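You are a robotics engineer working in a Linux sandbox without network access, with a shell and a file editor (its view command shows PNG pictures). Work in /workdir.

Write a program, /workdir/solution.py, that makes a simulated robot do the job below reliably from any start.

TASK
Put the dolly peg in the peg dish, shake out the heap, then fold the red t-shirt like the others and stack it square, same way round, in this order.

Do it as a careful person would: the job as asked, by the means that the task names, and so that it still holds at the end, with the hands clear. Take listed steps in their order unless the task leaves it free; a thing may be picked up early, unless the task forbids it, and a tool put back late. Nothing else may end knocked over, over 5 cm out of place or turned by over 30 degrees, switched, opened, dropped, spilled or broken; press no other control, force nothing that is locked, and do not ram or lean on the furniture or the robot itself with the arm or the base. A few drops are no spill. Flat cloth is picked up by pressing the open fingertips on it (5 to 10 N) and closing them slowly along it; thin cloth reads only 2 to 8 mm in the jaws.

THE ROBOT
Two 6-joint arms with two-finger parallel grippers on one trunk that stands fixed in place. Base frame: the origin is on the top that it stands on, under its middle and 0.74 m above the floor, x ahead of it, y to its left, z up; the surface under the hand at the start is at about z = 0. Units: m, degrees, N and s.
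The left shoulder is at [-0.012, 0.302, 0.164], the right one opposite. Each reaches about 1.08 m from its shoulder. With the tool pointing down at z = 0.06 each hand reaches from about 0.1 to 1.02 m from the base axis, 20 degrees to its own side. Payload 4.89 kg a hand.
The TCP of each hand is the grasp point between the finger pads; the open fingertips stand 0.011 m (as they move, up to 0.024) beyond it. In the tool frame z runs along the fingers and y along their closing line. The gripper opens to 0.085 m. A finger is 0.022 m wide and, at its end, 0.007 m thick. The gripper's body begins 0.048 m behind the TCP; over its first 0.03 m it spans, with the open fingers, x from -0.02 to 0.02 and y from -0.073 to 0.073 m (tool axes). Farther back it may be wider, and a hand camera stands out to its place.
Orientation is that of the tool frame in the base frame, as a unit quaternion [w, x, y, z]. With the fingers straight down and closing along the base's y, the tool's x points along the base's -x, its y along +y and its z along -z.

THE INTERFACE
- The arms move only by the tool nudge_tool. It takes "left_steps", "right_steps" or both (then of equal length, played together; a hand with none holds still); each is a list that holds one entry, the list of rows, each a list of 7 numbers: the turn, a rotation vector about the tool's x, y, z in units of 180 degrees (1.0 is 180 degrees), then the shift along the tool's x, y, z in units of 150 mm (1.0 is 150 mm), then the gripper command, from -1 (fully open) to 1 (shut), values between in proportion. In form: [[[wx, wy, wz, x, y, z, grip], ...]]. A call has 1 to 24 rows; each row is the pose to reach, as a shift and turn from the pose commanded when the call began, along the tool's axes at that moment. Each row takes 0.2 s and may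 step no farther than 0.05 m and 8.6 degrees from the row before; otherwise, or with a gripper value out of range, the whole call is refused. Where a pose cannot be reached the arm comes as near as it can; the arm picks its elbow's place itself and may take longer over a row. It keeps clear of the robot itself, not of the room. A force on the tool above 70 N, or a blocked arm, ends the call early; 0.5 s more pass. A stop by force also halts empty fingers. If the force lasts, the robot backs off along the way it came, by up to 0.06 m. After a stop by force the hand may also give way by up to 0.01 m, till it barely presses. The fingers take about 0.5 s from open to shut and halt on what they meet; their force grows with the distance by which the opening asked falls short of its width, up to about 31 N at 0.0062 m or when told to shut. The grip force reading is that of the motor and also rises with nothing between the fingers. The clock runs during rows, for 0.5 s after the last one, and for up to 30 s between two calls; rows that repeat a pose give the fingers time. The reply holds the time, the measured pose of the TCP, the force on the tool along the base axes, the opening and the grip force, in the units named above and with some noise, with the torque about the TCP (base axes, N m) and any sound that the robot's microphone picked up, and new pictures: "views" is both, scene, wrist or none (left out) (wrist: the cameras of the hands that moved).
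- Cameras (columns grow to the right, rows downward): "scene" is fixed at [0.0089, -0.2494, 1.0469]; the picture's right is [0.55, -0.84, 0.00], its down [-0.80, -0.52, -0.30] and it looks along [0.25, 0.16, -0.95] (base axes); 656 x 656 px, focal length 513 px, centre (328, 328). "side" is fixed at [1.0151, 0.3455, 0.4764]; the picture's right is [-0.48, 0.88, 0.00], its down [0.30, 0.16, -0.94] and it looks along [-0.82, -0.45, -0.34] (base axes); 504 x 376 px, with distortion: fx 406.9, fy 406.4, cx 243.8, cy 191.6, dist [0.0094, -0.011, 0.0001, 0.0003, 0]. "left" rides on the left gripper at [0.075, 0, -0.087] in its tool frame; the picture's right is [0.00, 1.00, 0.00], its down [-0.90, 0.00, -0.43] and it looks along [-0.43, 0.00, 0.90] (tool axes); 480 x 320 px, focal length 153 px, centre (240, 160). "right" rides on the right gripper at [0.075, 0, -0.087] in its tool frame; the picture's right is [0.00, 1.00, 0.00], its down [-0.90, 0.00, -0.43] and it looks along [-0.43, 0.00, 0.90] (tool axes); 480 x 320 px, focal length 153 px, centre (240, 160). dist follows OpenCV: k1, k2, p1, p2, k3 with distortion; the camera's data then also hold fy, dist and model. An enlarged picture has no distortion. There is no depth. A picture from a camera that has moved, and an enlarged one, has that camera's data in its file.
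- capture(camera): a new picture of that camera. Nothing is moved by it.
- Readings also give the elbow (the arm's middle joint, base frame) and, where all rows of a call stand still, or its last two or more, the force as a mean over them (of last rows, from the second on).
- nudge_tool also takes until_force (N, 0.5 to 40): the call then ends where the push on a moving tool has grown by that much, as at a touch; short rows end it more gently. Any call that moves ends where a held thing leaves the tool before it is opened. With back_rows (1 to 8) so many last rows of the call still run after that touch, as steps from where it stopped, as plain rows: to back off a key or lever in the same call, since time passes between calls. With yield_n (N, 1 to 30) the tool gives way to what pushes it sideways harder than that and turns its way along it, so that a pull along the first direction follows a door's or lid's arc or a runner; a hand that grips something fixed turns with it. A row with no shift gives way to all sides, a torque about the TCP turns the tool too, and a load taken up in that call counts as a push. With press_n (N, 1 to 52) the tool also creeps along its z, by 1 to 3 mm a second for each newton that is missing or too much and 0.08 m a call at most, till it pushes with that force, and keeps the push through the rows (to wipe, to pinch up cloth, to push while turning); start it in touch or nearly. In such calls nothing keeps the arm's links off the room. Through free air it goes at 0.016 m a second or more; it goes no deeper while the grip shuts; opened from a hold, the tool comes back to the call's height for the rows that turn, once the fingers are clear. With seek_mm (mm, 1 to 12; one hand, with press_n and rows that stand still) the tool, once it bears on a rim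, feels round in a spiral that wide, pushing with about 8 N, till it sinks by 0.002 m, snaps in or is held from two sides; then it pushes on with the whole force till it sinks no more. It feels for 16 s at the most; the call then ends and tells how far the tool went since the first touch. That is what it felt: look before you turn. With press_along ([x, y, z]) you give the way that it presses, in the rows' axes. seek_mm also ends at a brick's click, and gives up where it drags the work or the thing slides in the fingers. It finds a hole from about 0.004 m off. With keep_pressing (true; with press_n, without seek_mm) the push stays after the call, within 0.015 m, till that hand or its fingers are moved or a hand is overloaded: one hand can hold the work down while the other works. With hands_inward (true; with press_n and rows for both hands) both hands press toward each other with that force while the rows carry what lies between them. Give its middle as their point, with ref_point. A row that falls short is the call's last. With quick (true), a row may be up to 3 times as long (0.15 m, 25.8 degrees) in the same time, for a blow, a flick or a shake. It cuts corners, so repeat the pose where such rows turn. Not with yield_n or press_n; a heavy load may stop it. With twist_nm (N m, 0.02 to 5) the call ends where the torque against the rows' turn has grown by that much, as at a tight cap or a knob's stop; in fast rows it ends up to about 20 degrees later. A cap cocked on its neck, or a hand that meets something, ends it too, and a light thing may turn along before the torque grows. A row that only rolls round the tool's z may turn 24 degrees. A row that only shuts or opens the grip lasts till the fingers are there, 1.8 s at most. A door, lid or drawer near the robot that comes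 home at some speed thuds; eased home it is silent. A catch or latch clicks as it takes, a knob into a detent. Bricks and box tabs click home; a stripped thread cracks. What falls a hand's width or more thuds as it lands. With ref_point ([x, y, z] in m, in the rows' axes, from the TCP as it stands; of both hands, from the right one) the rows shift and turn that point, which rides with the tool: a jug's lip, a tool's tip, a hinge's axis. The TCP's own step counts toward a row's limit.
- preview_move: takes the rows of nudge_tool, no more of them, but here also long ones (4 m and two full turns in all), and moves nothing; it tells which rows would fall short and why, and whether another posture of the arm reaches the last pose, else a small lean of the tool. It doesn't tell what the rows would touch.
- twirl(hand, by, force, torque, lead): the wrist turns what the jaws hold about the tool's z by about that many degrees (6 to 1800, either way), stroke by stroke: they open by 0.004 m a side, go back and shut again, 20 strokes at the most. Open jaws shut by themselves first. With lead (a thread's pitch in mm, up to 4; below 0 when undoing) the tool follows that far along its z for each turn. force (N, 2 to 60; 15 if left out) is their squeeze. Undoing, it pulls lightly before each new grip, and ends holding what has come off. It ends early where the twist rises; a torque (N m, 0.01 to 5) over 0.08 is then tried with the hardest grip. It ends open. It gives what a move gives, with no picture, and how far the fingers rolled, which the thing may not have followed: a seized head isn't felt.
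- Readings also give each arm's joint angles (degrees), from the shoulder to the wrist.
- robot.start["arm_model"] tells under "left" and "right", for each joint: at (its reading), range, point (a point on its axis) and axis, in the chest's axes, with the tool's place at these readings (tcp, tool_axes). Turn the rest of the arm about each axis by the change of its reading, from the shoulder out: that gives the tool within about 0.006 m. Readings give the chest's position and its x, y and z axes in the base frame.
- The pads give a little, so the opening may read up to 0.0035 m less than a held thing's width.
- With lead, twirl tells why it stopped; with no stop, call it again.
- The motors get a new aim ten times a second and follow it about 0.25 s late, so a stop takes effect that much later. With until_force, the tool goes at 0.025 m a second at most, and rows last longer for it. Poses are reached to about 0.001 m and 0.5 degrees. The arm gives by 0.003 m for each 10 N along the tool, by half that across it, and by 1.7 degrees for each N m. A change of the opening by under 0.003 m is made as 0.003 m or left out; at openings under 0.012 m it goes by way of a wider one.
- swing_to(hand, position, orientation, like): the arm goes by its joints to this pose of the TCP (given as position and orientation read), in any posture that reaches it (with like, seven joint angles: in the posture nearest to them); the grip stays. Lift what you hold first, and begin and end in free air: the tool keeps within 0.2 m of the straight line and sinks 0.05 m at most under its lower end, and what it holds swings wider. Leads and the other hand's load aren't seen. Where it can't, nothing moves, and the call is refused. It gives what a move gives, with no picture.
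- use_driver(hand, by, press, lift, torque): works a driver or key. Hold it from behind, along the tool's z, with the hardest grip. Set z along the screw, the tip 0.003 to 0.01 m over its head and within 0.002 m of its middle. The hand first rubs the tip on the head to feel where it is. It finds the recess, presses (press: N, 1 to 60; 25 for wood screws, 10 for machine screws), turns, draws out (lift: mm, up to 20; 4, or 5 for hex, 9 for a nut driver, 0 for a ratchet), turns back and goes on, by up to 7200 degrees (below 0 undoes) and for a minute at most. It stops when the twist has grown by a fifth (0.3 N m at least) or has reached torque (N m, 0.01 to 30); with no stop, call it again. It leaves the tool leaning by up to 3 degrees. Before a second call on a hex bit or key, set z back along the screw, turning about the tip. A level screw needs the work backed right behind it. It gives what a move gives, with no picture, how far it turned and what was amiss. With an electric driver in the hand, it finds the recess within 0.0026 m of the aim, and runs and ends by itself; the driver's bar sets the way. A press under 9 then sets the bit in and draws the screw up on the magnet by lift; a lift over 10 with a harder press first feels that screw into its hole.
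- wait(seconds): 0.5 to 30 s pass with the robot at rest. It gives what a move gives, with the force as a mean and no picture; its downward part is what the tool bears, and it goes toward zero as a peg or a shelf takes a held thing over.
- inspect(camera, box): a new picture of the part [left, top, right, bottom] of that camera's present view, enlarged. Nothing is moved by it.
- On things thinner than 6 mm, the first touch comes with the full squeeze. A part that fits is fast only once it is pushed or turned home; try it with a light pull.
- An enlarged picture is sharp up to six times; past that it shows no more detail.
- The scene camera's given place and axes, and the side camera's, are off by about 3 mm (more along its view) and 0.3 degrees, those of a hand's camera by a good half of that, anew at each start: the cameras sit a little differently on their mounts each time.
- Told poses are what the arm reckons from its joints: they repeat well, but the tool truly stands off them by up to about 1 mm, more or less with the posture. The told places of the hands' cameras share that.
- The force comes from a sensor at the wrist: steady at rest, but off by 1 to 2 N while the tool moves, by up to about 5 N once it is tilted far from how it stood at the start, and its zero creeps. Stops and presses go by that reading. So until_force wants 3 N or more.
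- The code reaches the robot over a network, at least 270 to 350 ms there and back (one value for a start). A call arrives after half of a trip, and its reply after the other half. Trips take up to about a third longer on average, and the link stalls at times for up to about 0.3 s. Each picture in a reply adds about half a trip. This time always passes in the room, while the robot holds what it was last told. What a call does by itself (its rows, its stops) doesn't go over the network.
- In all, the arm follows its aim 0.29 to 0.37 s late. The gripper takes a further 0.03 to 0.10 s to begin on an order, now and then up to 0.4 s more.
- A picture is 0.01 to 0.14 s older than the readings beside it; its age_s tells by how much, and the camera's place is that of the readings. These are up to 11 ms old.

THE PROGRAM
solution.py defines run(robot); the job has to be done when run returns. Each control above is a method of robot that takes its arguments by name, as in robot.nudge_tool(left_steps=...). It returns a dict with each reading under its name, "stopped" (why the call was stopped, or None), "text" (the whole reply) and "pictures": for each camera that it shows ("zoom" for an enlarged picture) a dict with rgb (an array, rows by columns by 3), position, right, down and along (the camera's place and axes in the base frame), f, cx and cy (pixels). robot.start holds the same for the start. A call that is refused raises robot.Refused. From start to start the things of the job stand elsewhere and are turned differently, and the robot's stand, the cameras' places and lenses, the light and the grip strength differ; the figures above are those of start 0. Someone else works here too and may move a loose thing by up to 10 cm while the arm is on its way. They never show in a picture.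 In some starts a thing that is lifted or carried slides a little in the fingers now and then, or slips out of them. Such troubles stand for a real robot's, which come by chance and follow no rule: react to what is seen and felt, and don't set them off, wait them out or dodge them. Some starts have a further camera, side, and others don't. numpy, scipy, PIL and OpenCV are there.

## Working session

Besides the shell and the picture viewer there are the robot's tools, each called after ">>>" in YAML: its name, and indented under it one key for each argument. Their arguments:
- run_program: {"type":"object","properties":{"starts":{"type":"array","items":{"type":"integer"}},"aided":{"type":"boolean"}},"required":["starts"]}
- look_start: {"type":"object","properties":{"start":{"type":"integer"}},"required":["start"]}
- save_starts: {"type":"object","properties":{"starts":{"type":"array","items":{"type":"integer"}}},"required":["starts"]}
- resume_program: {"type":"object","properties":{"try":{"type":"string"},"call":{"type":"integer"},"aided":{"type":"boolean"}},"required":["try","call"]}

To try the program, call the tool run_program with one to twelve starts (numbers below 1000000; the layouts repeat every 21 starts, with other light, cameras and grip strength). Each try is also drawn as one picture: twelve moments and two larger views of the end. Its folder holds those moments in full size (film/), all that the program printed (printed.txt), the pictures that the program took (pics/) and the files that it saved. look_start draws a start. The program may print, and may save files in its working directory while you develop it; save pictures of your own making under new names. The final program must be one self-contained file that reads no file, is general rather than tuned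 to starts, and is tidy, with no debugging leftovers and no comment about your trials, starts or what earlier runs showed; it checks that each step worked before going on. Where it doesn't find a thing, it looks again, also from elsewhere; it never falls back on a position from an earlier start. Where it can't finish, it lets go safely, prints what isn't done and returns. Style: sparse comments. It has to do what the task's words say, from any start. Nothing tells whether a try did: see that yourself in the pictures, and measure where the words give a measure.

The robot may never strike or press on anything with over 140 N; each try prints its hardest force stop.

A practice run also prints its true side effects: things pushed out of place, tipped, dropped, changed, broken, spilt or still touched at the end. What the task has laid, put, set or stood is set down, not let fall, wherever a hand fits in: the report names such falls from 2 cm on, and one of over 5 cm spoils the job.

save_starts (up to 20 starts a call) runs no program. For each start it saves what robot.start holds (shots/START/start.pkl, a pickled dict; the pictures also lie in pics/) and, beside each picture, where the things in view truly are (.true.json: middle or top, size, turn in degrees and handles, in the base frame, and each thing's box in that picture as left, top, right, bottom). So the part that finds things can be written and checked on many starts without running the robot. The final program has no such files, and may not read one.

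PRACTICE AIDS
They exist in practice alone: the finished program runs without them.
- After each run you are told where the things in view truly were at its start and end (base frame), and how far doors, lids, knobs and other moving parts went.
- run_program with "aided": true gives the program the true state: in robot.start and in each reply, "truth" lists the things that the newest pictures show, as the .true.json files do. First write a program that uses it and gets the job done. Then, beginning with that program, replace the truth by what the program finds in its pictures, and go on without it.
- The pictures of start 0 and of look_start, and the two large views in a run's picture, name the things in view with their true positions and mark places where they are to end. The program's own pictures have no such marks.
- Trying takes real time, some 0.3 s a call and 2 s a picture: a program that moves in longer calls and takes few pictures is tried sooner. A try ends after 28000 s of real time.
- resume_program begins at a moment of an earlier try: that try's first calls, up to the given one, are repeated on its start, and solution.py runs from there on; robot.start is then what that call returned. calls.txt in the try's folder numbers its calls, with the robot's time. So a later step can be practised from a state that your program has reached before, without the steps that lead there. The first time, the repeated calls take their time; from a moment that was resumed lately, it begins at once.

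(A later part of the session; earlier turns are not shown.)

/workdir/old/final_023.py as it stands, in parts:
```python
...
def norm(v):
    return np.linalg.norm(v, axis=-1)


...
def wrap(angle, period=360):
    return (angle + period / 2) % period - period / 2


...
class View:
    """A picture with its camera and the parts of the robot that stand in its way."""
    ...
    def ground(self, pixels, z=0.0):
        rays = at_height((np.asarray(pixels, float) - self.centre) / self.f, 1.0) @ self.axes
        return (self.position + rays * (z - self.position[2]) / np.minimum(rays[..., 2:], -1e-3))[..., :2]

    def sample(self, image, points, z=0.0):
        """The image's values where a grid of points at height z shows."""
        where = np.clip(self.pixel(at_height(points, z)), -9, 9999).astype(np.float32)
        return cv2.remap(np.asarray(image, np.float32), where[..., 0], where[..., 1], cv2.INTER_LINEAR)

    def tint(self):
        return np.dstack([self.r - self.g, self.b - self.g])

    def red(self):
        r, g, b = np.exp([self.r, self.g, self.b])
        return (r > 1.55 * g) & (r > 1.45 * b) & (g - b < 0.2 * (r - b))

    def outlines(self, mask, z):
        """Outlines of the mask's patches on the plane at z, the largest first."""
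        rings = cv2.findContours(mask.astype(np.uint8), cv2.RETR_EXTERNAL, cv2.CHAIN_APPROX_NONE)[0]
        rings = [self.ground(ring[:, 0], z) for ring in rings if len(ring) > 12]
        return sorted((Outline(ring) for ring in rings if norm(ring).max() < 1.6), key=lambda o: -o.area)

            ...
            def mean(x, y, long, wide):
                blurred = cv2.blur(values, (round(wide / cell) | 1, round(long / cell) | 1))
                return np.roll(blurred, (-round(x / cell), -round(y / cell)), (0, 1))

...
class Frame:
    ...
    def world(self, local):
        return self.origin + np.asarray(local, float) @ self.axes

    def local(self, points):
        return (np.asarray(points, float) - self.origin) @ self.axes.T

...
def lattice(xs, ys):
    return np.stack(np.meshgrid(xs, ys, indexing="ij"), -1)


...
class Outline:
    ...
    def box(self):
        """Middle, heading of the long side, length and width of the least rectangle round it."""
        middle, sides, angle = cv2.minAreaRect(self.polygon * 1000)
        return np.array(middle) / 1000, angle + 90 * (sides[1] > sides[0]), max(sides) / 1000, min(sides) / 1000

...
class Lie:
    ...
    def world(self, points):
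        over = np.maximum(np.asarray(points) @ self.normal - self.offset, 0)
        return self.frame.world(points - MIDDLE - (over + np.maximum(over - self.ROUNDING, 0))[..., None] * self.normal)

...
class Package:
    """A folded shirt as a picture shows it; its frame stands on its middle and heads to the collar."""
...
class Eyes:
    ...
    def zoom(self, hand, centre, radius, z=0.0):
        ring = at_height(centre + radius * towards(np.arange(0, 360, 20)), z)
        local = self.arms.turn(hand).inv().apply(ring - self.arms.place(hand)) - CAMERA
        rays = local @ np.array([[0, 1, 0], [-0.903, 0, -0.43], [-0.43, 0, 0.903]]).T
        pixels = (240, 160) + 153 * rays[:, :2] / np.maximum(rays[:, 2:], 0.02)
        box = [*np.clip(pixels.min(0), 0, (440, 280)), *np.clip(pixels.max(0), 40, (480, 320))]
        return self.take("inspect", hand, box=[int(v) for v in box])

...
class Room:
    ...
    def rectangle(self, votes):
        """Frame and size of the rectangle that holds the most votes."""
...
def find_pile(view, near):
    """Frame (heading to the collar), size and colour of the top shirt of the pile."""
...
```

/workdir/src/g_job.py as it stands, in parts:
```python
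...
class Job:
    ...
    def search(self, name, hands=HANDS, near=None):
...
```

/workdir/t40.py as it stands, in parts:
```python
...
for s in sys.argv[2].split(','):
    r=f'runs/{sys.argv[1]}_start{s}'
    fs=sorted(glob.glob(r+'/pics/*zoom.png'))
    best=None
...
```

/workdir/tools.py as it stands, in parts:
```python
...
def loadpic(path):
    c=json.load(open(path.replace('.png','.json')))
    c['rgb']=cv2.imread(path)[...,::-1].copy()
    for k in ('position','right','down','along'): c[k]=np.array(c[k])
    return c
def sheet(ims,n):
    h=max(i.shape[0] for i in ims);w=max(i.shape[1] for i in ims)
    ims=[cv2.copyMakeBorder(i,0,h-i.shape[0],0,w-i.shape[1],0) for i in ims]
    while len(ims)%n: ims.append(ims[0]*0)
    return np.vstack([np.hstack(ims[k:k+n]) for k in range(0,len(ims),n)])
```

View /workdir/v/b.jpg

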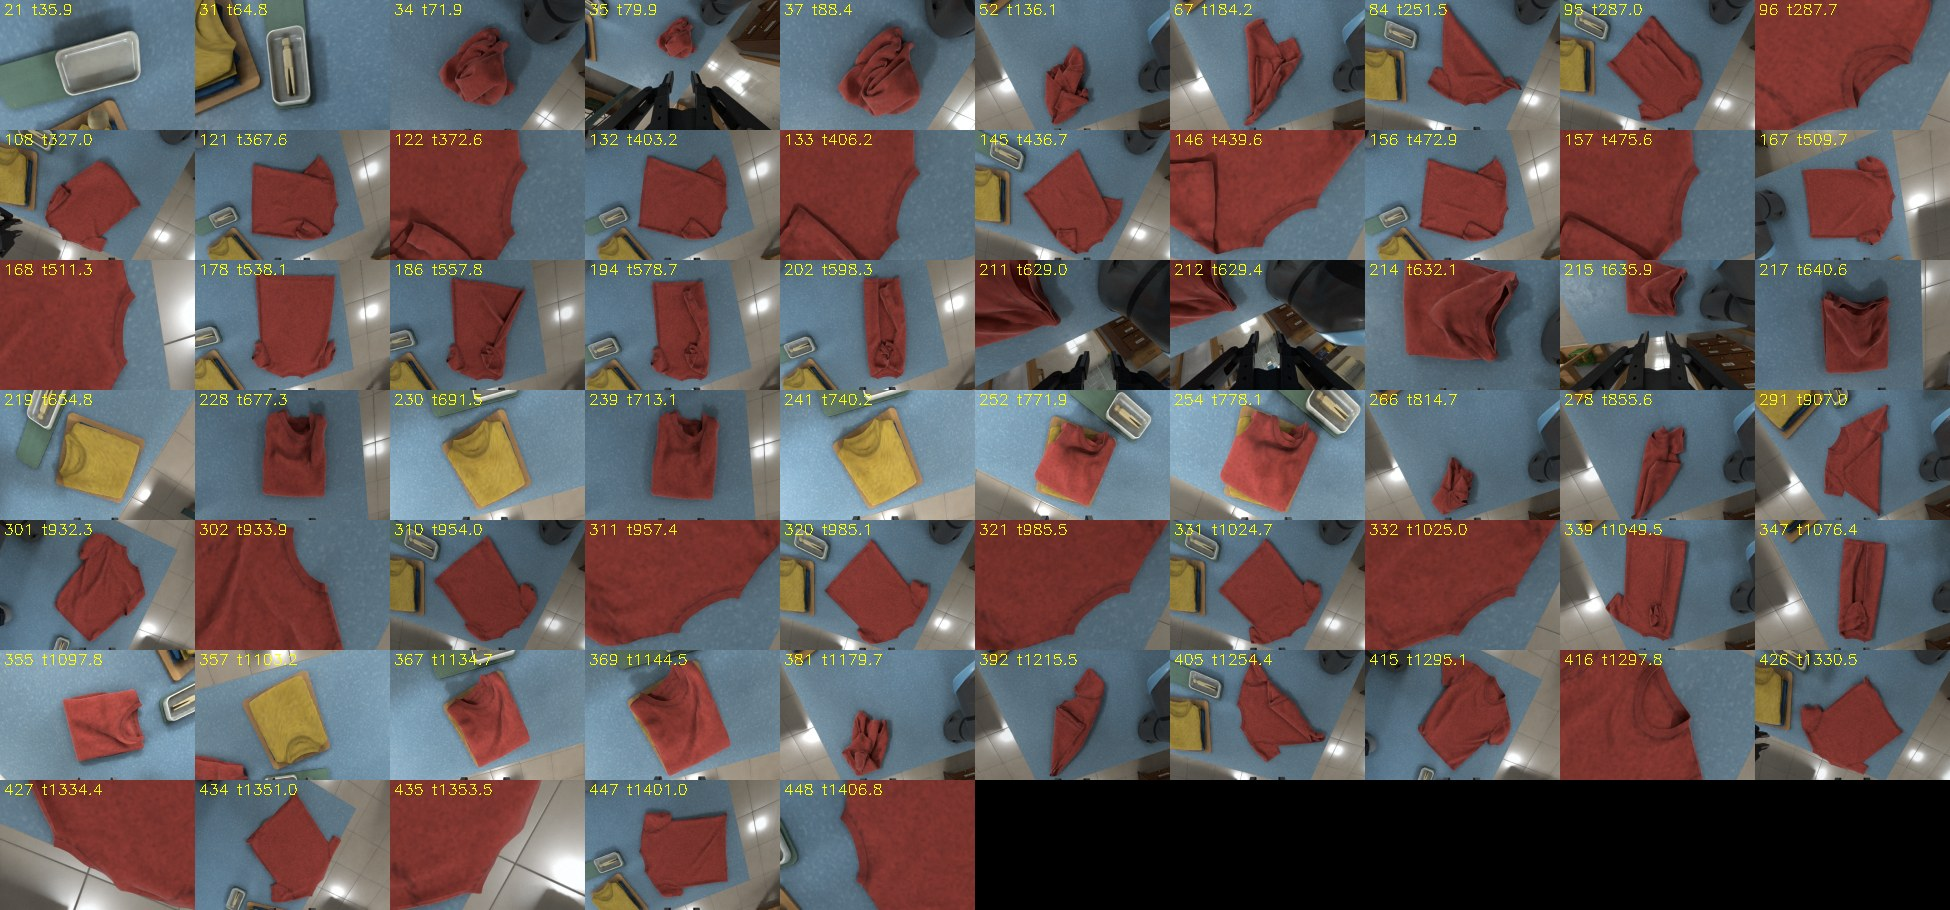

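View /workdir/v/a.jpg

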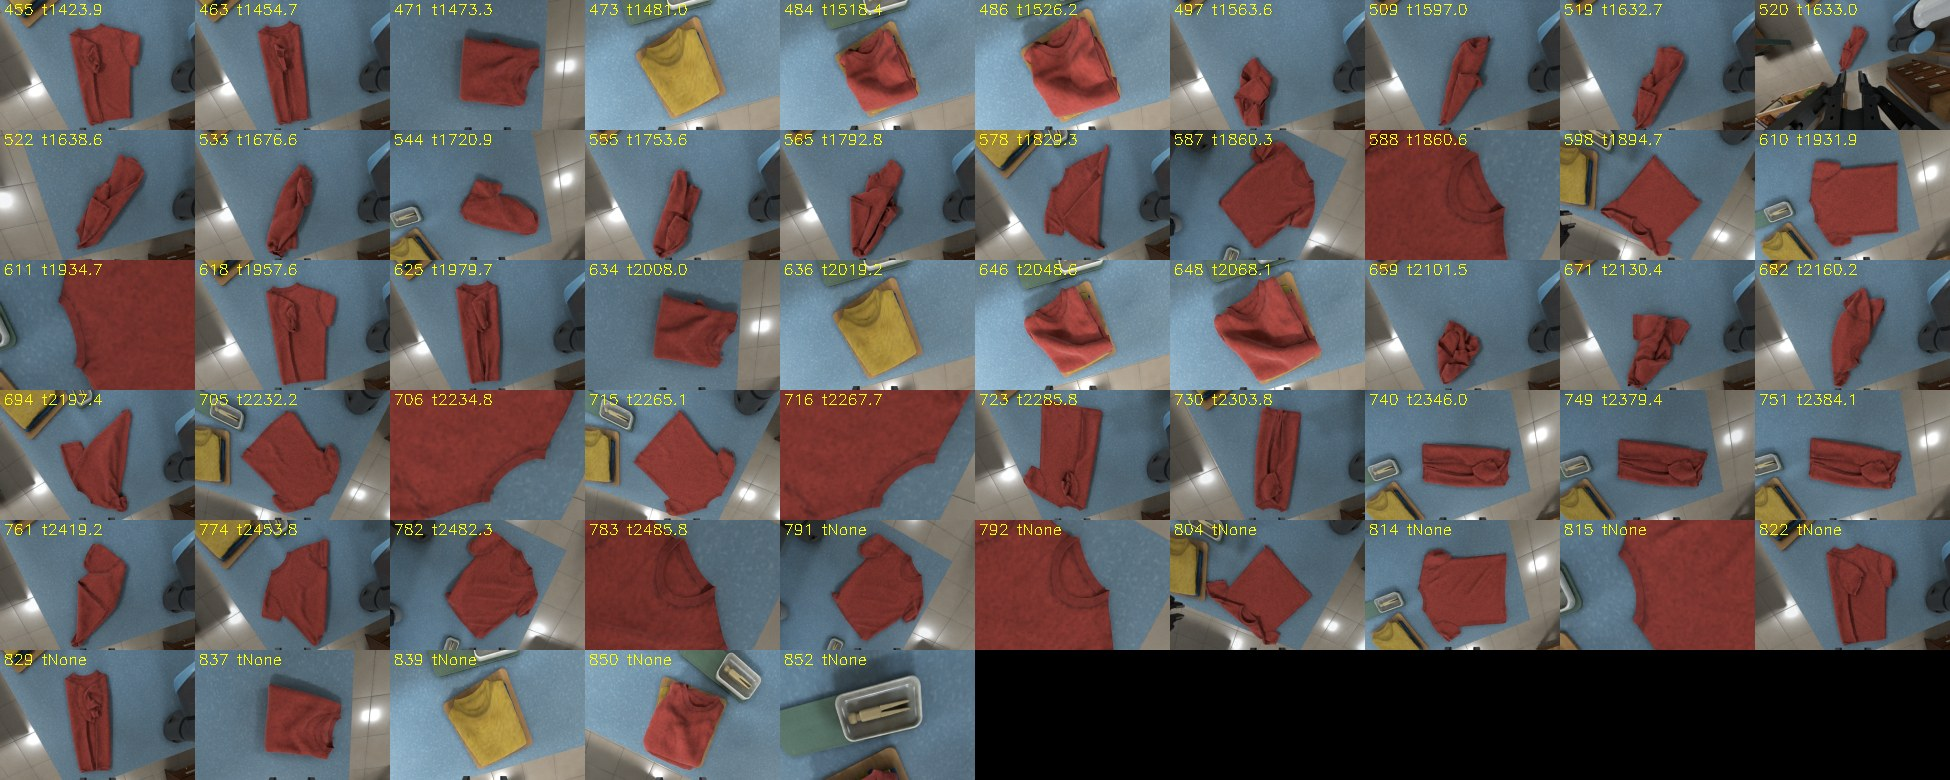

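```bash
cd /workdir; cat > t41.py <<'E'
import glob,cv2,sys,os,json
import numpy as np
from tools import *
sys.path.insert(0,'old')
import final_023 as S
ims=[]
def rect(v,fr,z,half=150):
    g=fr.world(S.lattice(np.arange(half,-half,-1),np.arange(half,-half,-1))/1000)
    return np.ascontiguousarray(v.sample(v.rgb[...,::-1],g,z).astype(np.uint8))
for s in sys.argv[2].split(','):
    r=f'runs/{sys.argv[1]}_start{s}'
    fs=sorted(glob.glob(r+'/pics/*zoom.png')); pile=None; res=[]; prev=None
    for f in fs:
        v=S.View(loadpic(f)); h,w=v.r.shape
        c=v.ground([w/2,h/2],S.PILE_TOP); t=v.tint()[h//2-15:h//2+15,w//2-15:w//2+15].mean((0,1))
        if t[1]<-0.6 and t.sum()<-0.3:
            p=S.find_pile(v,c)
            if p: pile=p; table=prev; fresh=True; continue
        os_=v.outlines(v.red(),S.PILE_TOP+0.02)
        if not os_ or os_[0].area<0.02: continue
        prev=f
        if pile and S.norm(os_[0].centre-pile[0].origin)<0.06 and os_[0].area<0.06:
            P,size,col=pile
            k=S.Package(v,os_[0],P.angle,S.PILE_TOP+0.027)
            loc=P.local(k.outline.ring); edges=np.array([loc.max(0),loc.min(0)])*[[1],[-1]]-size/2
            item=(f,k,P,size,edges,v,table)
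            if fresh: res.append(item)
            else: res[-1]=item
            fresh=False
    for n,(f,k,P,size,edges,v,table) in enumerate(res):
        last=n==len(res)-1
        if not last and len(sys.argv)<4: continue
        print(s,os.path.basename(f)[:3],'LAST' if last else '    ','dsize',np.round((k.size-size)*1000),'edges',np.round(edges.ravel()*1000),'turn %.0f jut %.0f fill %.2f creases %.3f collar %.3f aside %.0f'%(S.wrap(k.frame.angle-P.angle),k.jut*1000,k.fill,k.creases,k.collar,k.collar_aside*1000))
        im=rect(v,P,S.PILE_TOP+0.02); a,b=np.int32(size*500)
        cv2.rectangle(im,(150-b,150-a),(150+b,150+a),(0,255,255) if last else (255,255,0),1)
        cv2.putText(im,s+':'+os.path.basename(f)[:3],(3,14),0,.5,(0,255,255),1)
        if len(sys.argv)>3:
            tv=S.View(loadpic(table)); o=tv.outlines(tv.red(),0.018)[0]; m,ang,_,_=o.box()
            ks=[S.Package(tv,o,a,0.025) for a in (ang,ang+180)]; kk=max(ks,key=lambda q:q.collar)
            im=np.hstack([rect(tv,kk.frame,0.018),im]); cv2.putText(im,'%.0f,%.0f,%.0f'%(*kk.frame.origin*100,kk.frame.angle),(3,14),0,.5,(0,255,255),1)
        ims.append(im)
cv2.imwrite('v/a.jpg',sheet(ims,3 if len(sys.argv)>3 else 6),[1,90])
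E
python3 t41.py 023 3003,3004,3006,3009,3010,3016,3018,3019,3020,3021,3022,3023; cp v/a.jpg v/b.jpg; echo; python3 t41.py 023 3003,3004,3006,3009,3010,3016,3018,3019,3020,3021,3022,3023 all
```

```text
3003 396 LAST dsize [-9.  9.] edges [-2.  5. -6.  5.] turn -3 jut 4 fill 0.91 creases 0.016 collar 0.073 aside 21
3004 319 LAST dsize [-11.  -3.] edges [ -5. -12.  -4.  10.] turn -2 jut 2 fill 0.93 creases 0.016 collar 0.072 aside -5
3006 165 LAST dsize [-9. -3.] edges [ 1. -6. -9. 10.] turn -3 jut 5 fill 0.90 creases 0.015 collar 0.072 aside -4
3009 194 LAST dsize [-13.   7.] edges [-4. -2. -8.  9.] turn -2 jut 5 fill 0.91 creases 0.021 collar 0.063 aside -5
3010 272 LAST dsize [-2. 18.] edges [-5.  3.  2. 15.] turn 1 jut 9 fill 0.87 creases 0.022 collar 0.088 aside -1
3016 282 LAST dsize [-7.  6.] edges [ 3.  2. -0. 12.] turn -7 jut 2 fill 0.91 creases 0.015 collar 0.082 aside 1
3018 241 LAST dsize [-10.  10.] edges [-5. 11. -4. -1.] turn 0 jut 5 fill 0.88 creases 0.020 collar 0.057 aside 22
3019 161 LAST dsize [-16.  -3.] edges [ -1. -10. -12.  10.] turn 2 jut 3 fill 0.90 creases 0.023 collar 0.069 aside 1
3020 290 LAST dsize [-4. 10.] edges [-3.  2.  0.  8.] turn 1 jut 4 fill 0.87 creases 0.016 collar 0.073 aside 11
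3021 850 LAST dsize [5. 4.] edges [-9. 10. 13.  1.] turn -8 jut 7 fill 0.85 creases 0.031 collar 0.062 aside -6
3022 451 LAST dsize [-17.  -4.] edges [  2. -17. -18.  13.] turn -1 jut 7 fill 0.88 creases 0.019 collar 0.071 aside 5
3023 323 LAST dsize [-6.  9.] edges [ 0. -6. -5. 15.] turn -2 jut 4 fill 0.89 creases 0.026 collar 0.063 aside -2

3003 149      dsize [35. 33.] edges [11. 29. 23.  6.] turn -9 jut 8 fill 0.75 creases 0.023 collar 0.070 aside 21
3003 278      dsize [-20.  13.] edges [ -3.  -6. -15.  18.] turn 1 jut 4 fill 0.91 creases 0.028 collar 0.056 aside 13
3003 396 LAST dsize [-9.  9.] edges [-2.  5. -6.  5.] turn -3 jut 4 fill 0.91 creases 0.016 collar 0.073 aside 21
3004 151      dsize [14. 31.] edges [-2. 28. 23.  7.] turn -8 jut 9 fill 0.82 creases 0.022 collar 0.082 aside 18
3004 319 LAST dsize [-11.  -3.] edges [ -5. -12.  -4.  10.] turn -2 jut 2 fill 0.93 creases 0.016 collar 0.072 aside -5
3006 165 LAST dsize [-9. -3.] edges [ 1. -6. -9. 10.] turn -3 jut 5 fill 0.90 creases 0.015 collar 0.072 aside -4
3009 194 LAST dsize [-13.   7.] edges [-4. -2. -8.  9.] turn -2 jut 5 fill 0.91 creases 0.021 collar 0.063 aside -5
3010 154      dsize [45. 24.] edges [-1. 15. 46. 10.] turn -0 jut 10 fill 0.85 creases 0.016 collar 0.072 aside -7
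3010 272 LAST dsize [-2. 18.] edges [-5.  3.  2. 15.] turn 1 jut 9 fill 0.87 creases 0.022 collar 0.088 aside -1
3016 145      dsize [-3. 22.] edges [ 2. -1. -6. 25.] turn -1 jut 11 fill 0.88 creases 0.017 collar 0.080 aside 4
3016 282 LAST dsize [-7.  6.] edges [ 3.  2. -0. 12.] turn -7 jut 2 fill 0.91 creases 0.015 collar 0.082 aside 1
3018 241 LAST dsize [-10.  10.] edges [-5. 11. -4. -1.] turn 0 jut 5 fill 0.88 creases 0.020 collar 0.057 aside 22
3019 161 LAST dsize [-16.  -3.] edges [ -1. -10. -12.  10.] turn 2 jut 3 fill 0.90 creases 0.023 collar 0.069 aside 1
3020 153      dsize [ 7. 26.] edges [ 2.  4. 12. 26.] turn 4 jut 14 fill 0.83 creases 0.026 collar 0.072 aside 13
3020 290 LAST dsize [-4. 10.] edges [-3.  2.  0.  8.] turn 1 jut 4 fill 0.87 creases 0.016 collar 0.073 aside 11
3021 254      dsize [-15.   3.] edges [-3.  9. -9.  4.] turn -10 jut 4 fill 0.82 creases 0.040 collar 0.068 aside 15
3021 369      dsize [-4. -3.] edges [  6.  -6. -10.   4.] turn -1 jut 7 fill 0.87 creases 0.032 collar 0.073 aside -5
3021 486      dsize [-13.   6.] edges [-13.   0.   2.  -1.] turn -5 jut 7 fill 0.82 creases 0.041 collar 0.063 aside 3
3021 648      dsize [-13.   8.] edges [  3.  18. -17.   0.] turn 4 jut 10 fill 0.87 creases 0.058 collar 0.074 aside 3
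3021 850 LAST dsize [5. 4.] edges [-9. 10. 13.  1.] turn -8 jut 7 fill 0.85 creases 0.031 collar 0.062 aside -6
3022 343      dsize [14.  4.] edges [-4. -2. 18.  7.] turn -1 jut 7 fill 0.83 creases 0.044 collar 0.083 aside 4
3022 451 LAST dsize [-17.  -4.] edges [  2. -17. -18.  13.] turn -1 jut 7 fill 0.88 creases 0.019 collar 0.071 aside 5
3023 323 LAST dsize [-6.  9.] edges [ 0. -6. -5. 15.] turn -2 jut 4 fill 0.89 creases 0.026 collar 0.063 aside -2
```

View /workdir/v/b.jpg

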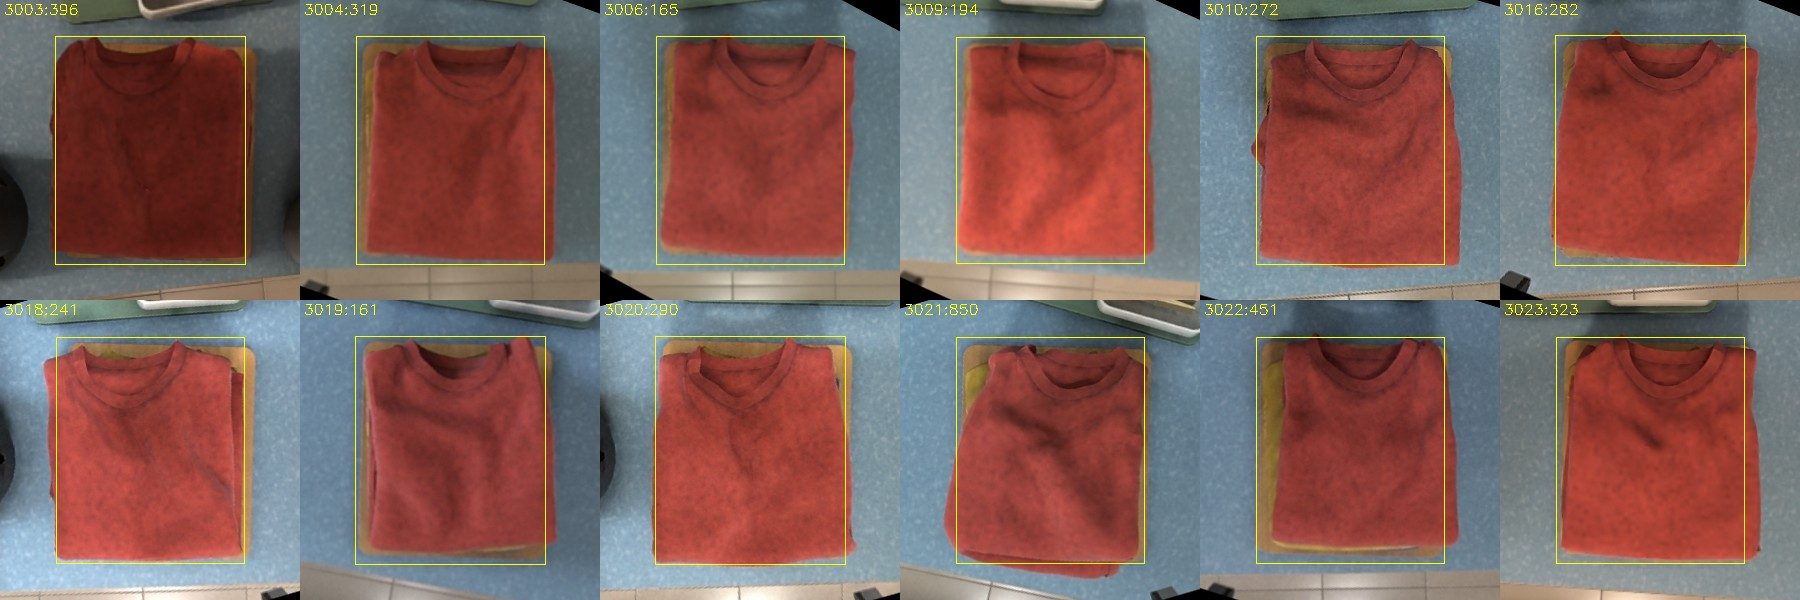

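View /workdir/v/a.jpg

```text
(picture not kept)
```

```bash
cd /workdir; python3 - <<'E'
import glob,re
for r in sorted(glob.glob('runs/02[02]_start*')+glob.glob('runs/019_start*')):
    try: L=open(r+'/log.txt').read().split('\n')
    except: continue
    for i,l in enumerate(L):
        if not l.startswith('stack '): continue
        p=L[i+1] if 'pinched' in L[i+1] else L[i+2]
        if 'pinched' not in p: continue
        d=eval(p.split('pinched')[1].replace('np.float64',''))
        out='drop'
        for m in L[i+2:i+12]:
            if m.startswith('stack '): break
            if m.startswith('folded') : fo=m
            if m.startswith('RESULT'): out=m[7:]+' | '+re.search(r'fill.*creases [\d.]+',fo).group(0); break
        print(r[5:8],r[14:],l[6:].replace('width ','w').replace('along ','a'),'|',' '.join('z%.0f %s o%.1f'%(v[0][2]*1000,[int(x) for x in v[1][1:]],v[2]*1000) for v in d.values()),'|',re.sub(' +',' ',out))
E
```

```text
Traceback (most recent call last):
  File "<stdin>", line 14, in <module>
AttributeError: 'NoneType' object has no attribute 'group'
```

View /workdir/runs/023_start3021/film.png

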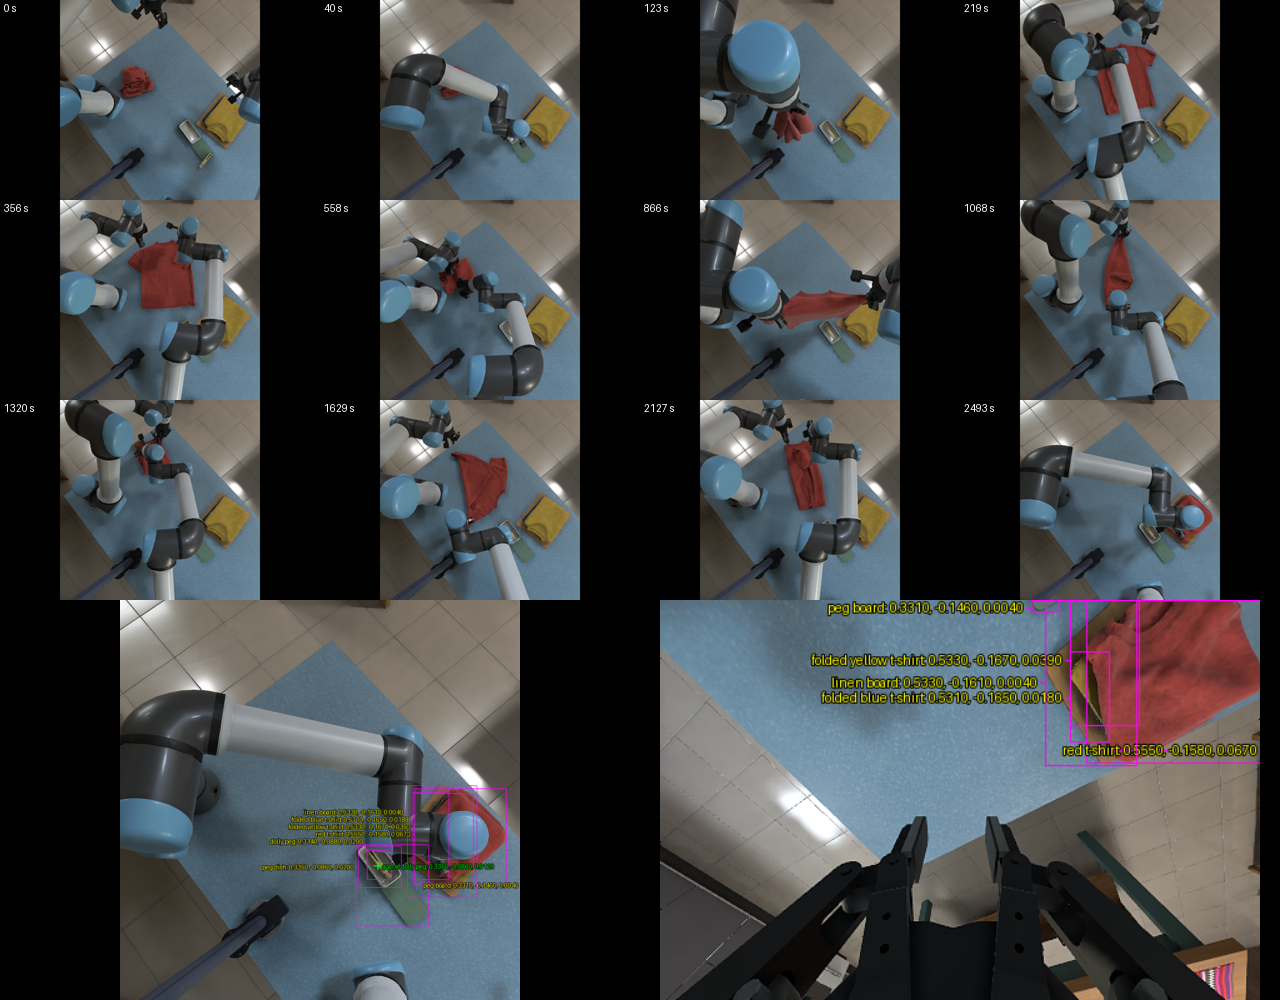

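```bash
cd /workdir; cat > t42.py <<'E'
import glob,re,sys
for r in sorted(sum((glob.glob(f'runs/{k}_start*') for k in sys.argv[1].split(',')),[])):
    try: L=open(r+'/log.txt').read().split('\n')
    except: continue
    for i,l in enumerate(L):
        if not l.startswith('stack '): continue
        p=next((m for m in L[i+1:i+4] if 'pinched' in m),None)
        if not p: continue
        d=eval(p.split('pinched')[1].replace('np.float64',''))
        out='drop'
        for m in L[i+2:i+14]:
            if m.startswith('stack '): break
            if m.startswith('folded') : fo=m
            if m.startswith('RESULT'): out=m[7:]+' | '+fo[fo.index('fill'):][:58]; break
        print(r[5:8],r[14:],l[6:].replace('width ','w').replace('along ','a'),'|',' '.join('z%.0f %s o%.1f'%(v[0][2]*1000,[int(x) for x in v[1][1:]],v[2]*1000) for v in d.values()),'|',re.sub(' +',' ',out))
E
python3 t42.py 019,020,022
```

```text
019 22 [0.505 0.403] -21 w0.141 a0.053 | z8 [-15, -6] o7.6 z13 [1, 32] o4.3 | [0.016 0.014] 1 [-0.012 0.026] | fill 0.80 jut 0.009 collar 0.067
019 22 [0.284 0.136] 128 w0.143 a0.052 | z12 [-21, -20] o4.0 z5 [-6, 8] o8.4 | [ 0.008 -0.003] 6 [-0.032 0.012] | fill 0.89 jut 0.004 collar 0.067
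019 22 [0.28  0.088] 131 w0.153 a0.062 | z7 [2, -1] o6.5 z7 [-7, 8] o6.7 | [-0.003 0.002] 4 [-0.004 0.003] | fill 0.92 jut 0.002 collar 0.072
019 23 [0.471 0.034] 156 w0.129 a0.056 | z8 [20, -4] o6.4 z7 [-9, 4] o6.0 | [-0.004 0.004] 1 [-0.007 -0.013] | fill 0.88 jut 0.007 collar 0.068
019 23 [0.487 0.036] 155 w0.129 a0.063 | z5 [20, -4] o2.0 z5 [-9, 4] o7.2 | [-0.014 0.019] -3 [-0.013 -0.016] | fill 0.92 jut 0.001 collar 0.065
019 23 [0.454 0.277] 56 w0.141 a0.053 | z6 [-6, -8] o6.8 z8 [6, 8] o8.0 | [-0. 0.005] 3 [-0.011 0.007] | fill 0.88 jut 0.007 collar 0.079
019 25 [0.38  0.049] 137 w0.140 a0.058 | z7 [7, -7] o9.2 z6 [-7, 7] o7.9 | [0.005 0.003] 4 [-0.004 0.005] | fill 0.89 jut 0.003 collar 0.076
019 25 [0.382 0.087] 136 w0.130 a0.052 | z6 [9, -14] o8.8 z6 [-7, 7] o10.3 | [0.004 0.004] 5 [-0.016 -0.005] | fill 0.88 jut 0.005 collar 0.040
019 25 [0.366 0.071] 135 w0.124 a0.058 | z6 [7, -7] o8.8 z7 [-13, 17] o8.4 | [0.002 0.001] 1 [-0.006 -0.01 ] | fill 0.90 jut 0.004 collar 0.071
019 26 [0.478 0.508] 65 w0.144 a0.059 | z6 [-4, -9] o7.4 z6 [5, 11] o7.0 | [0.003 0.003] -2 [-0.01 0.009] | fill 0.87 jut 0.008 collar 0.070
019 26 [0.5   0.502] 71 w0.146 a0.056 | z6 [-3, -9] o6.6 z6 [5, 12] o6.6 | [0.008 0.001] -1 [-0.012 0.008] | fill 0.88 jut 0.008 collar 0.072
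019 26 [0.493 0.514] 64 w0.157 a0.058 | z5 [-4, -9] o8.2 z6 [6, 12] o7.4 | [ 0.002 -0.001] 1 [-0.012 0.016] | fill 0.92 jut 0.003 collar 0.062
019 28 [0.248 0.12 ] 131 w0.166 a0.064 | z11 [-2, 7] o1.9 z7 [-7, 8] o8.1 | [-0.018 0.002] 1 [0.016 0.097] | fill 0.69 jut 0.025 collar 0.063
019 28 [0.378 0.312] 68 w0.134 a0.060 | z6 [-4, -9] o7.6 z6 [4, 9] o8.9 | [-0.001 0.005] 3 [-0.006 0.002] | fill 0.89 jut 0.006 collar 0.080
019 28 [0.258 0.13 ] 129 w0.154 a0.062 | z8 [14, 17] o4.1 z5 [-6, 8] o11.1 | [-0.013 0.008] -1 [-0.004 0.006] | fill 0.89 jut 0.003 collar 0.080
019 30 [0.413 0.056] 141 w0.138 a0.057 | z6 [8, -6] o8.4 z7 [-8, 6] o8.7 | [-0.001 -0. ] 1 [-0.015 -0.006] | fill 0.90 jut 0.004 collar 0.061
019 30 [0.392 0.083] 129 w0.146 a0.062 | z7 [6, -8] o5.9 z6 [-6, 8] o8.1 | [-0.005 0.006] 0 [0.008 0.045] | fill 0.78 jut 0.016 collar 0.060
019 30 [0.372 0.09 ] 131 w0.130 a0.063 | z6 [7, -7] o7.6 z7 [-18, 7] o5.6 | [ 0.003 -0.006] 4 [-0.002 -0.003] | fill 0.83 jut 0.011 collar 0.078
019 31 [0.378 0.083] 134 w0.122 a0.051 | z7 [7, -7] o9.6 z5 [-12, 17] o7.0 | [0.007 0.003] 2 [-0.011 -0.009] | fill 0.91 jut 0.005 collar 0.066
019 31 [0.385 0.046] 139 w0.130 a0.058 | z5 [8, -7] o12.5 z6 [-19, 7] o9.0 | [-0.001 0.003] 7 [-0.015 -0.006] | fill 0.87 jut 0.006 collar 0.071
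019 31 [0.366 0.08 ] 132 w0.138 a0.058 | z6 [7, -7] o9.0 z6 [-7, 7] o8.0 | [0.001 0.003] 4 [-0.007 -0.008] | fill 0.89 jut 0.006 collar 0.065
019 34 [0.332 0.133] 134 w0.143 a0.055 | z9 [-10, -16] o6.8 z7 [-7, 7] o6.8 | [0.006 0.001] 6 [-0.02 0.002] | fill 0.89 jut 0.006 collar 0.073
019 34 [0.353 0.093] 138 w0.139 a0.060 | z6 [7, -7] o8.4 z6 [-7, 7] o7.2 | [-0.005 0.004] -5 [0.006 0.017] | fill 0.85 jut 0.003 collar 0.067
019 34 [0.343 0.108] 135 w0.136 a0.059 | z9 [-6, -19] o8.7 z6 [-7, 7] o7.6 | [ 0.004 -0. ] 2 [-0.01 0.001] | fill 0.90 jut 0.004 collar 0.068
019 35 [0.372 0.072] 133 w0.145 a0.062 | z7 [7, -7] o8.1 z6 [-7, 7] o7.6 | [0.002 0.004] 3 [0.001 0.018] | fill 0.89 jut 0.005 collar 0.057
019 35 [0.382 0.058] 137 w0.141 a0.056 | z7 [7, -7] o8.9 z7 [-7, 7] o8.1 | [-0.002 0.003] 4 [-0.007 0.006] | fill 0.89 jut 0.008 collar 0.073
019 35 [0.383 0.056] 133 w0.133 a0.058 | z8 [7, -7] o10.5 z5 [-7, 7] o8.4 | [0. 0.005] 6 [-0.012 0.002] | fill 0.91 jut 0.002 collar 0.076
019 36 [0.384 0.057] 139 w0.139 a0.055 | z6 [8, -7] o7.3 z7 [-8, 7] o7.5 | [ 0.009 -0.001] 4 [-0.009 0.004] | fill 0.86 jut 0.006 collar 0.026
019 36 [0.673 0.253] 124 w0.139 a0.058 | z5 [6, -8] o6.8 z6 [-5, 9] o7.3 | [-0.002 0.013] -2 [-0.017 0.005] | fill 0.91 jut 0.003 collar 0.054
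019 36 [0.391 0.03 ] 148 w0.145 a0.057 | z6 [8, -5] o7.5 z6 [-8, 5] o7.5 | [0.006 0.002] 3 [-0.012 0.012] | fill 0.89 jut 0.003 collar 0.068
020 1000 [0.375 0.051] 150 w0.136 a0.063 | z6 [9, -5] o6.5 z6 [-9, 5] o7.5 | [ 0.004 -0.01 ] -1 [-0.007 -0.003] fault 0.63 | fill 0.91 jut 0.003 collar 0.076 0.004 creases 0.019 [0.31
020 1001 [0.373 0.226] 45 w0.145 a0.061 | z6 [-7, -7] o9.5 z6 [7, 7] o8.8 | [ 0.007 -0.001] 2 [0.005 0.017] fault 0.83 | fill 0.87 jut 0.003 collar 0.075 0.016 creases 0.014 [0.23
020 1002 [0.681 0.263] 118 w0.128 a0.061 | z11 [38, 7] o4.3 z7 [-4, 9] o7.0 | drop
020 1002 [0.697 0.261] 115 w0.115 a0.060 | z13 [38, 7] o5.9 z5 [-6, 15] o8.6 | [0.011 0.011] -18 [-0.008 -0. ] fault 2.06 | fill 0.78 jut 0.006 collar 0.022 -0.032 creases 0.014 [0.4
020 1002 [0.378 0.006] 145 w0.132 a0.060 | z6 [8, -6] o6.6 z6 [-8, 6] o7.4 | [ 0.006 -0.006] 1 [-0.004 0.005] fault 1.44 | fill 0.90 jut 0.003 collar 0.065 0.027 creases 0.014 [0.18
020 1002 [0.397 0.017] 144 w0.134 a0.062 | z6 [8, -6] o8.6 z5 [-8, 6] o7.0 | [0.001 0. ] 3 [-0.005 0.002] fault 1.00 | fill 0.89 jut 0.007 collar 0.065 0.013 creases 0.030 [0.25
020 1003 [0.417 0.072] 154 w0.139 a0.057 | z6 [9, -4] o9.6 z5 [-9, 4] o6.7 | [ 0.003 -0.016] -1 [-0.015 0.004] fault 1.68 | fill 0.89 jut 0.005 collar 0.020 -0.027 creases 0.019 [0.7
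020 1004 [0.335 0.069] 126 w0.132 a0.062 | z6 [6, -11] o7.0 z5 [-6, 8] o6.7 | [ 0.007 -0.004] 3 [0.004 0.001] fault 0.60 | fill 0.89 jut 0.004 collar 0.080 0.008 creases 0.018 [0.21
020 1005 [0.35  0.117] 160 w0.135 a0.057 | z6 [15, 6] o6.7 z7 [-9, 3] o8.9 | [ 0.001 -0.005] -4 [-0.01 0.003] fault 1.60 | fill 0.86 jut 0.006 collar 0.023 0.005 creases 0.023 [0.48
020 1006 [0.295 0.117] 107 w0.141 a0.064 | z7 [-9, -13] o7.7 z7 [-3, 10] o7.1 | [ 0.004 -0.002] -5 [-0.004 0.009] fault 1.00 | fill 0.87 jut 0.008 collar 0.074 0.019 creases 0.016 [0.17
020 1006 [0.314 0.115] 141 w0.140 a0.058 | z8 [18, 9] o8.4 z5 [-8, 6] o7.1 | [ 0.004 -0.007] -4 [-0.013 0.006] fault 0.80 | fill 0.87 jut 0.007 collar 0.080 0.003 creases 0.024 [0.62
020 1008 [ 0.583 -0.053] 123 w0.145 a0.057 | z7 [5, -8] o8.5 z6 [-5, 8] o8.2 | [0.004 0.012] 1 [-0.001 0.016] fault 1.14 | fill 0.87 jut 0.006 collar 0.076 0.014 creases 0.016 [0.04
020 1008 [ 0.58  -0.022] 128 w0.135 a0.061 | z7 [6, -8] o8.5 z6 [-6, 8] o8.5 | [ 0.007 -0.008] 1 [-0.003 0.006] fault 1.35 | fill 0.86 jut 0.005 collar 0.066 0.026 creases 0.015 [0.14
020 1008 [0.552 0.085] 167 w0.143 a0.059 | z6 [10, -2] o6.8 z6 [-10, 2] o8.5 | [-0.002 0.002] 1 [-0.007 -0.001] fault 0.88 | fill 0.91 jut 0.004 collar 0.053 0.010 creases 0.018 [0.33
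020 1009 [0.469 0.328] -12 w0.151 a0.064 | z6 [-10, 2] o7.9 z14 [2, 34] o6.5 | [ 0.005 -0.001] -6 [-0.01 0.016] fault 0.76 | fill 0.89 jut 0.004 collar 0.074 -0.002 creases 0.021 [0.4
020 1010 [0.411 0.305] 58 w0.132 a0.063 | z7 [0, -18] o6.4 z7 [5, 8] o8.1 | [-0. 0.007] 0 [-0.001 0.003] fault 0.61 | fill 0.88 jut 0.007 collar 0.070 0.011 creases 0.015 [0.07
020 1011 [ 0.568 -0.008] 195 w0.144 a0.062 | z6 [10, 3] o8.1 z7 [-15, 7] o3.6 | drop
020 1011 [ 0.562 -0.008] 194 w0.131 a0.060 | z6 [10, 2] o7.3 z7 [-15, -12] o5.2 | [-0.001 -0.003] -5 [-0.01 0.009] fault 1.03 | fill 0.91 jut 0.003 collar 0.047 0.007 creases 0.020 [0.46
020 1011 [0.414 0.039] 158 w0.137 a0.063 | z6 [9, -4] o6.8 z6 [-9, 4] o8.3 | [ 0.005 -0.001] 0 [-0.001 0.001] fault 0.84 | fill 0.90 jut 0.003 collar 0.055 0.006 creases 0.017 [0.03
022 2000 [0.462 0.486] 72 w0.139 a0.059 | z5 [-3, -9] o8.9 z6 [3, 9] o8.4 | [-0. -0.006] -1 [-0.011 0.013] fault 0.80 | fill 0.86 jut 0.008 collar 0.075 0.011 creases 0.024 [0.51
022 2001 [0.167 0.035] 127 w0.131 a0.060 | z8 [6, -4] o8.4 z7 [-17, 8] o8.4 | [-0.001 -0.011] -4 [-0.012 -0.003] fault 0.56 | fill 0.89 jut 0.005 collar 0.081 0.001 creases 0.017 [0.56
022 2002 [0.37  0.284] 67 w0.134 a0.057 | z6 [-4, -9] o7.6 z6 [4, 9] o7.2 | [-0.001 -0.003] -2 [-0.011 0.007] fault 0.55 | fill 0.90 jut 0.003 collar 0.079 0.006 creases 0.013 [0.55
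022 2003 [0.217 0.119] 134 w0.139 a0.058 | z10 [23, 16] o9.0 z6 [-7, 7] o4.3 | drop
022 2003 [0.22  0.123] 130 w0.126 a0.055 | z10 [31, 18] o8.2 z6 [-6, 8] o6.2 | [-0.001 -0.005] -2 [-0.012 0.005] fault 1.15 | fill 0.90 jut 0.004 collar 0.058 -0.010 creases 0.034 [0.5
022 2003 [0.234 0.104] 140 w0.135 a0.062 | z7 [23, 11] o6.6 z7 [-8, 6] o7.0 | [-0.002 0.003] -6 [-0.001 0.003] fault 0.86 | fill 0.88 jut 0.006 collar 0.054 0.001 creases 0.021 [0.03
022 2004 [0.374 0.268] 46 w0.147 a0.062 | z6 [-7, -7] o8.4 z5 [7, 7] o5.7 | [ 0.005 -0.001] 0 [0.003 0.018] fault 0.87 | fill 0.88 jut 0.007 collar 0.068 0.010 creases 0.018 [0.14
022 2005 [0.349 0.037] 131 w0.139 a0.062 | z6 [7, -8] o7.6 z6 [-7, 8] o6.8 | [ 0.002 -0.001] 3 [-0.004 0.008] fault 0.58 | fill 0.89 jut 0.006 collar 0.077 0.007 creases 0.017 [0.17
022 2006 [0.221 0.086] 129 w0.132 a0.062 | z7 [26, 10] o7.0 z6 [-6, 8] o8.2 | [0.001 0.005] -5 [-0.004 -0.005] fault 0.59 | fill 0.89 jut 0.004 collar 0.074 -0.004 creases 0.018 [0.2
022 2007 [0.357 0.213] 56 w0.151 a0.063 | z6 [-6, -8] o7.3 z6 [6, 8] o5.2 | [ 0.005 -0.006] -2 [0.001 0.006] fault 0.90 | fill 0.90 jut 0.002 collar 0.067 0.020 creases 0.018 [0.05
022 2009 [0.366 0.055] 131 w0.145 a0.059 | z5 [7, -8] o8.8 z6 [-7, 8] o8.0 | [ 0.002 -0.002] 0 [-0.003 0.016] fault 0.88 | fill 0.86 jut 0.005 collar 0.073 0.019 creases 0.021 [0.15
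022 2015 [0.347 0.564] 73 w0.144 a0.061 | z6 [-3, -10] o8.4 z8 [-17, 21] o8.4 | [ 0.001 -0.007] -6 [-0.009 0.016] fault 0.80 | fill 0.86 jut 0.006 collar 0.062 0.002 creases 0.016 [0.44
022 2018 [0.422 0.287] 58 w0.135 a0.056 | z5 [-5, -8] o9.3 z6 [5, 8] o7.7 | [ 0.006 -0.002] -1 [-0.013 -0.002] fault 1.08 | fill 0.88 jut 0.003 collar 0.054 0.019 creases 0.032 [0.64
022 2018 [0.516 0.03 ] 172 w0.138 a0.062 | z8 [10, -1] o8.1 z6 [-10, 1] o7.7 | [ 0.006 -0.001] -1 [-0.002 -0.004] fault 0.84 | fill 0.90 jut 0.004 collar 0.073 0.002 creases 0.025 [0.1 
022 2020 [0.4   0.015] 147 w0.144 a0.059 | z6 [8, -5] o8.4 z5 [-8, 5] o8.4 | [0.005 0.007] 2 [-0. 0.019] fault 1.23 | fill 0.86 jut 0.011 collar 0.078 0.004 creases 0.022 [0.01
022 2020 [0.39  0.005] 143 w0.138 a0.062 | z6 [8, -6] o6.8 z6 [-8, 6] o7.6 | [0.001 0.005] 5 [-0.002 0.01 ] fault 1.01 | fill 0.90 jut 0.005 collar 0.083 0.006 creases 0.015 [0.11
022 2020 [0.405 0.009] 150 w0.131 a0.055 | z6 [20, -5] o6.0 z7 [-9, 5] o8.8 | [0.007 0.005] 0 [-0.008 -0.002] fault 1.07 | fill 0.86 jut 0.008 collar 0.074 0.008 creases 0.032 [0.37
022 2020 [0.398 0.011] 145 w0.140 a0.059 | z6 [8, -6] o7.2 z6 [-8, 6] o8.0 | [0.005 0.001] 2 [-0.003 0.003] fault 0.84 | fill 0.88 jut 0.009 collar 0.077 0.014 creases 0.025 [0.13
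```

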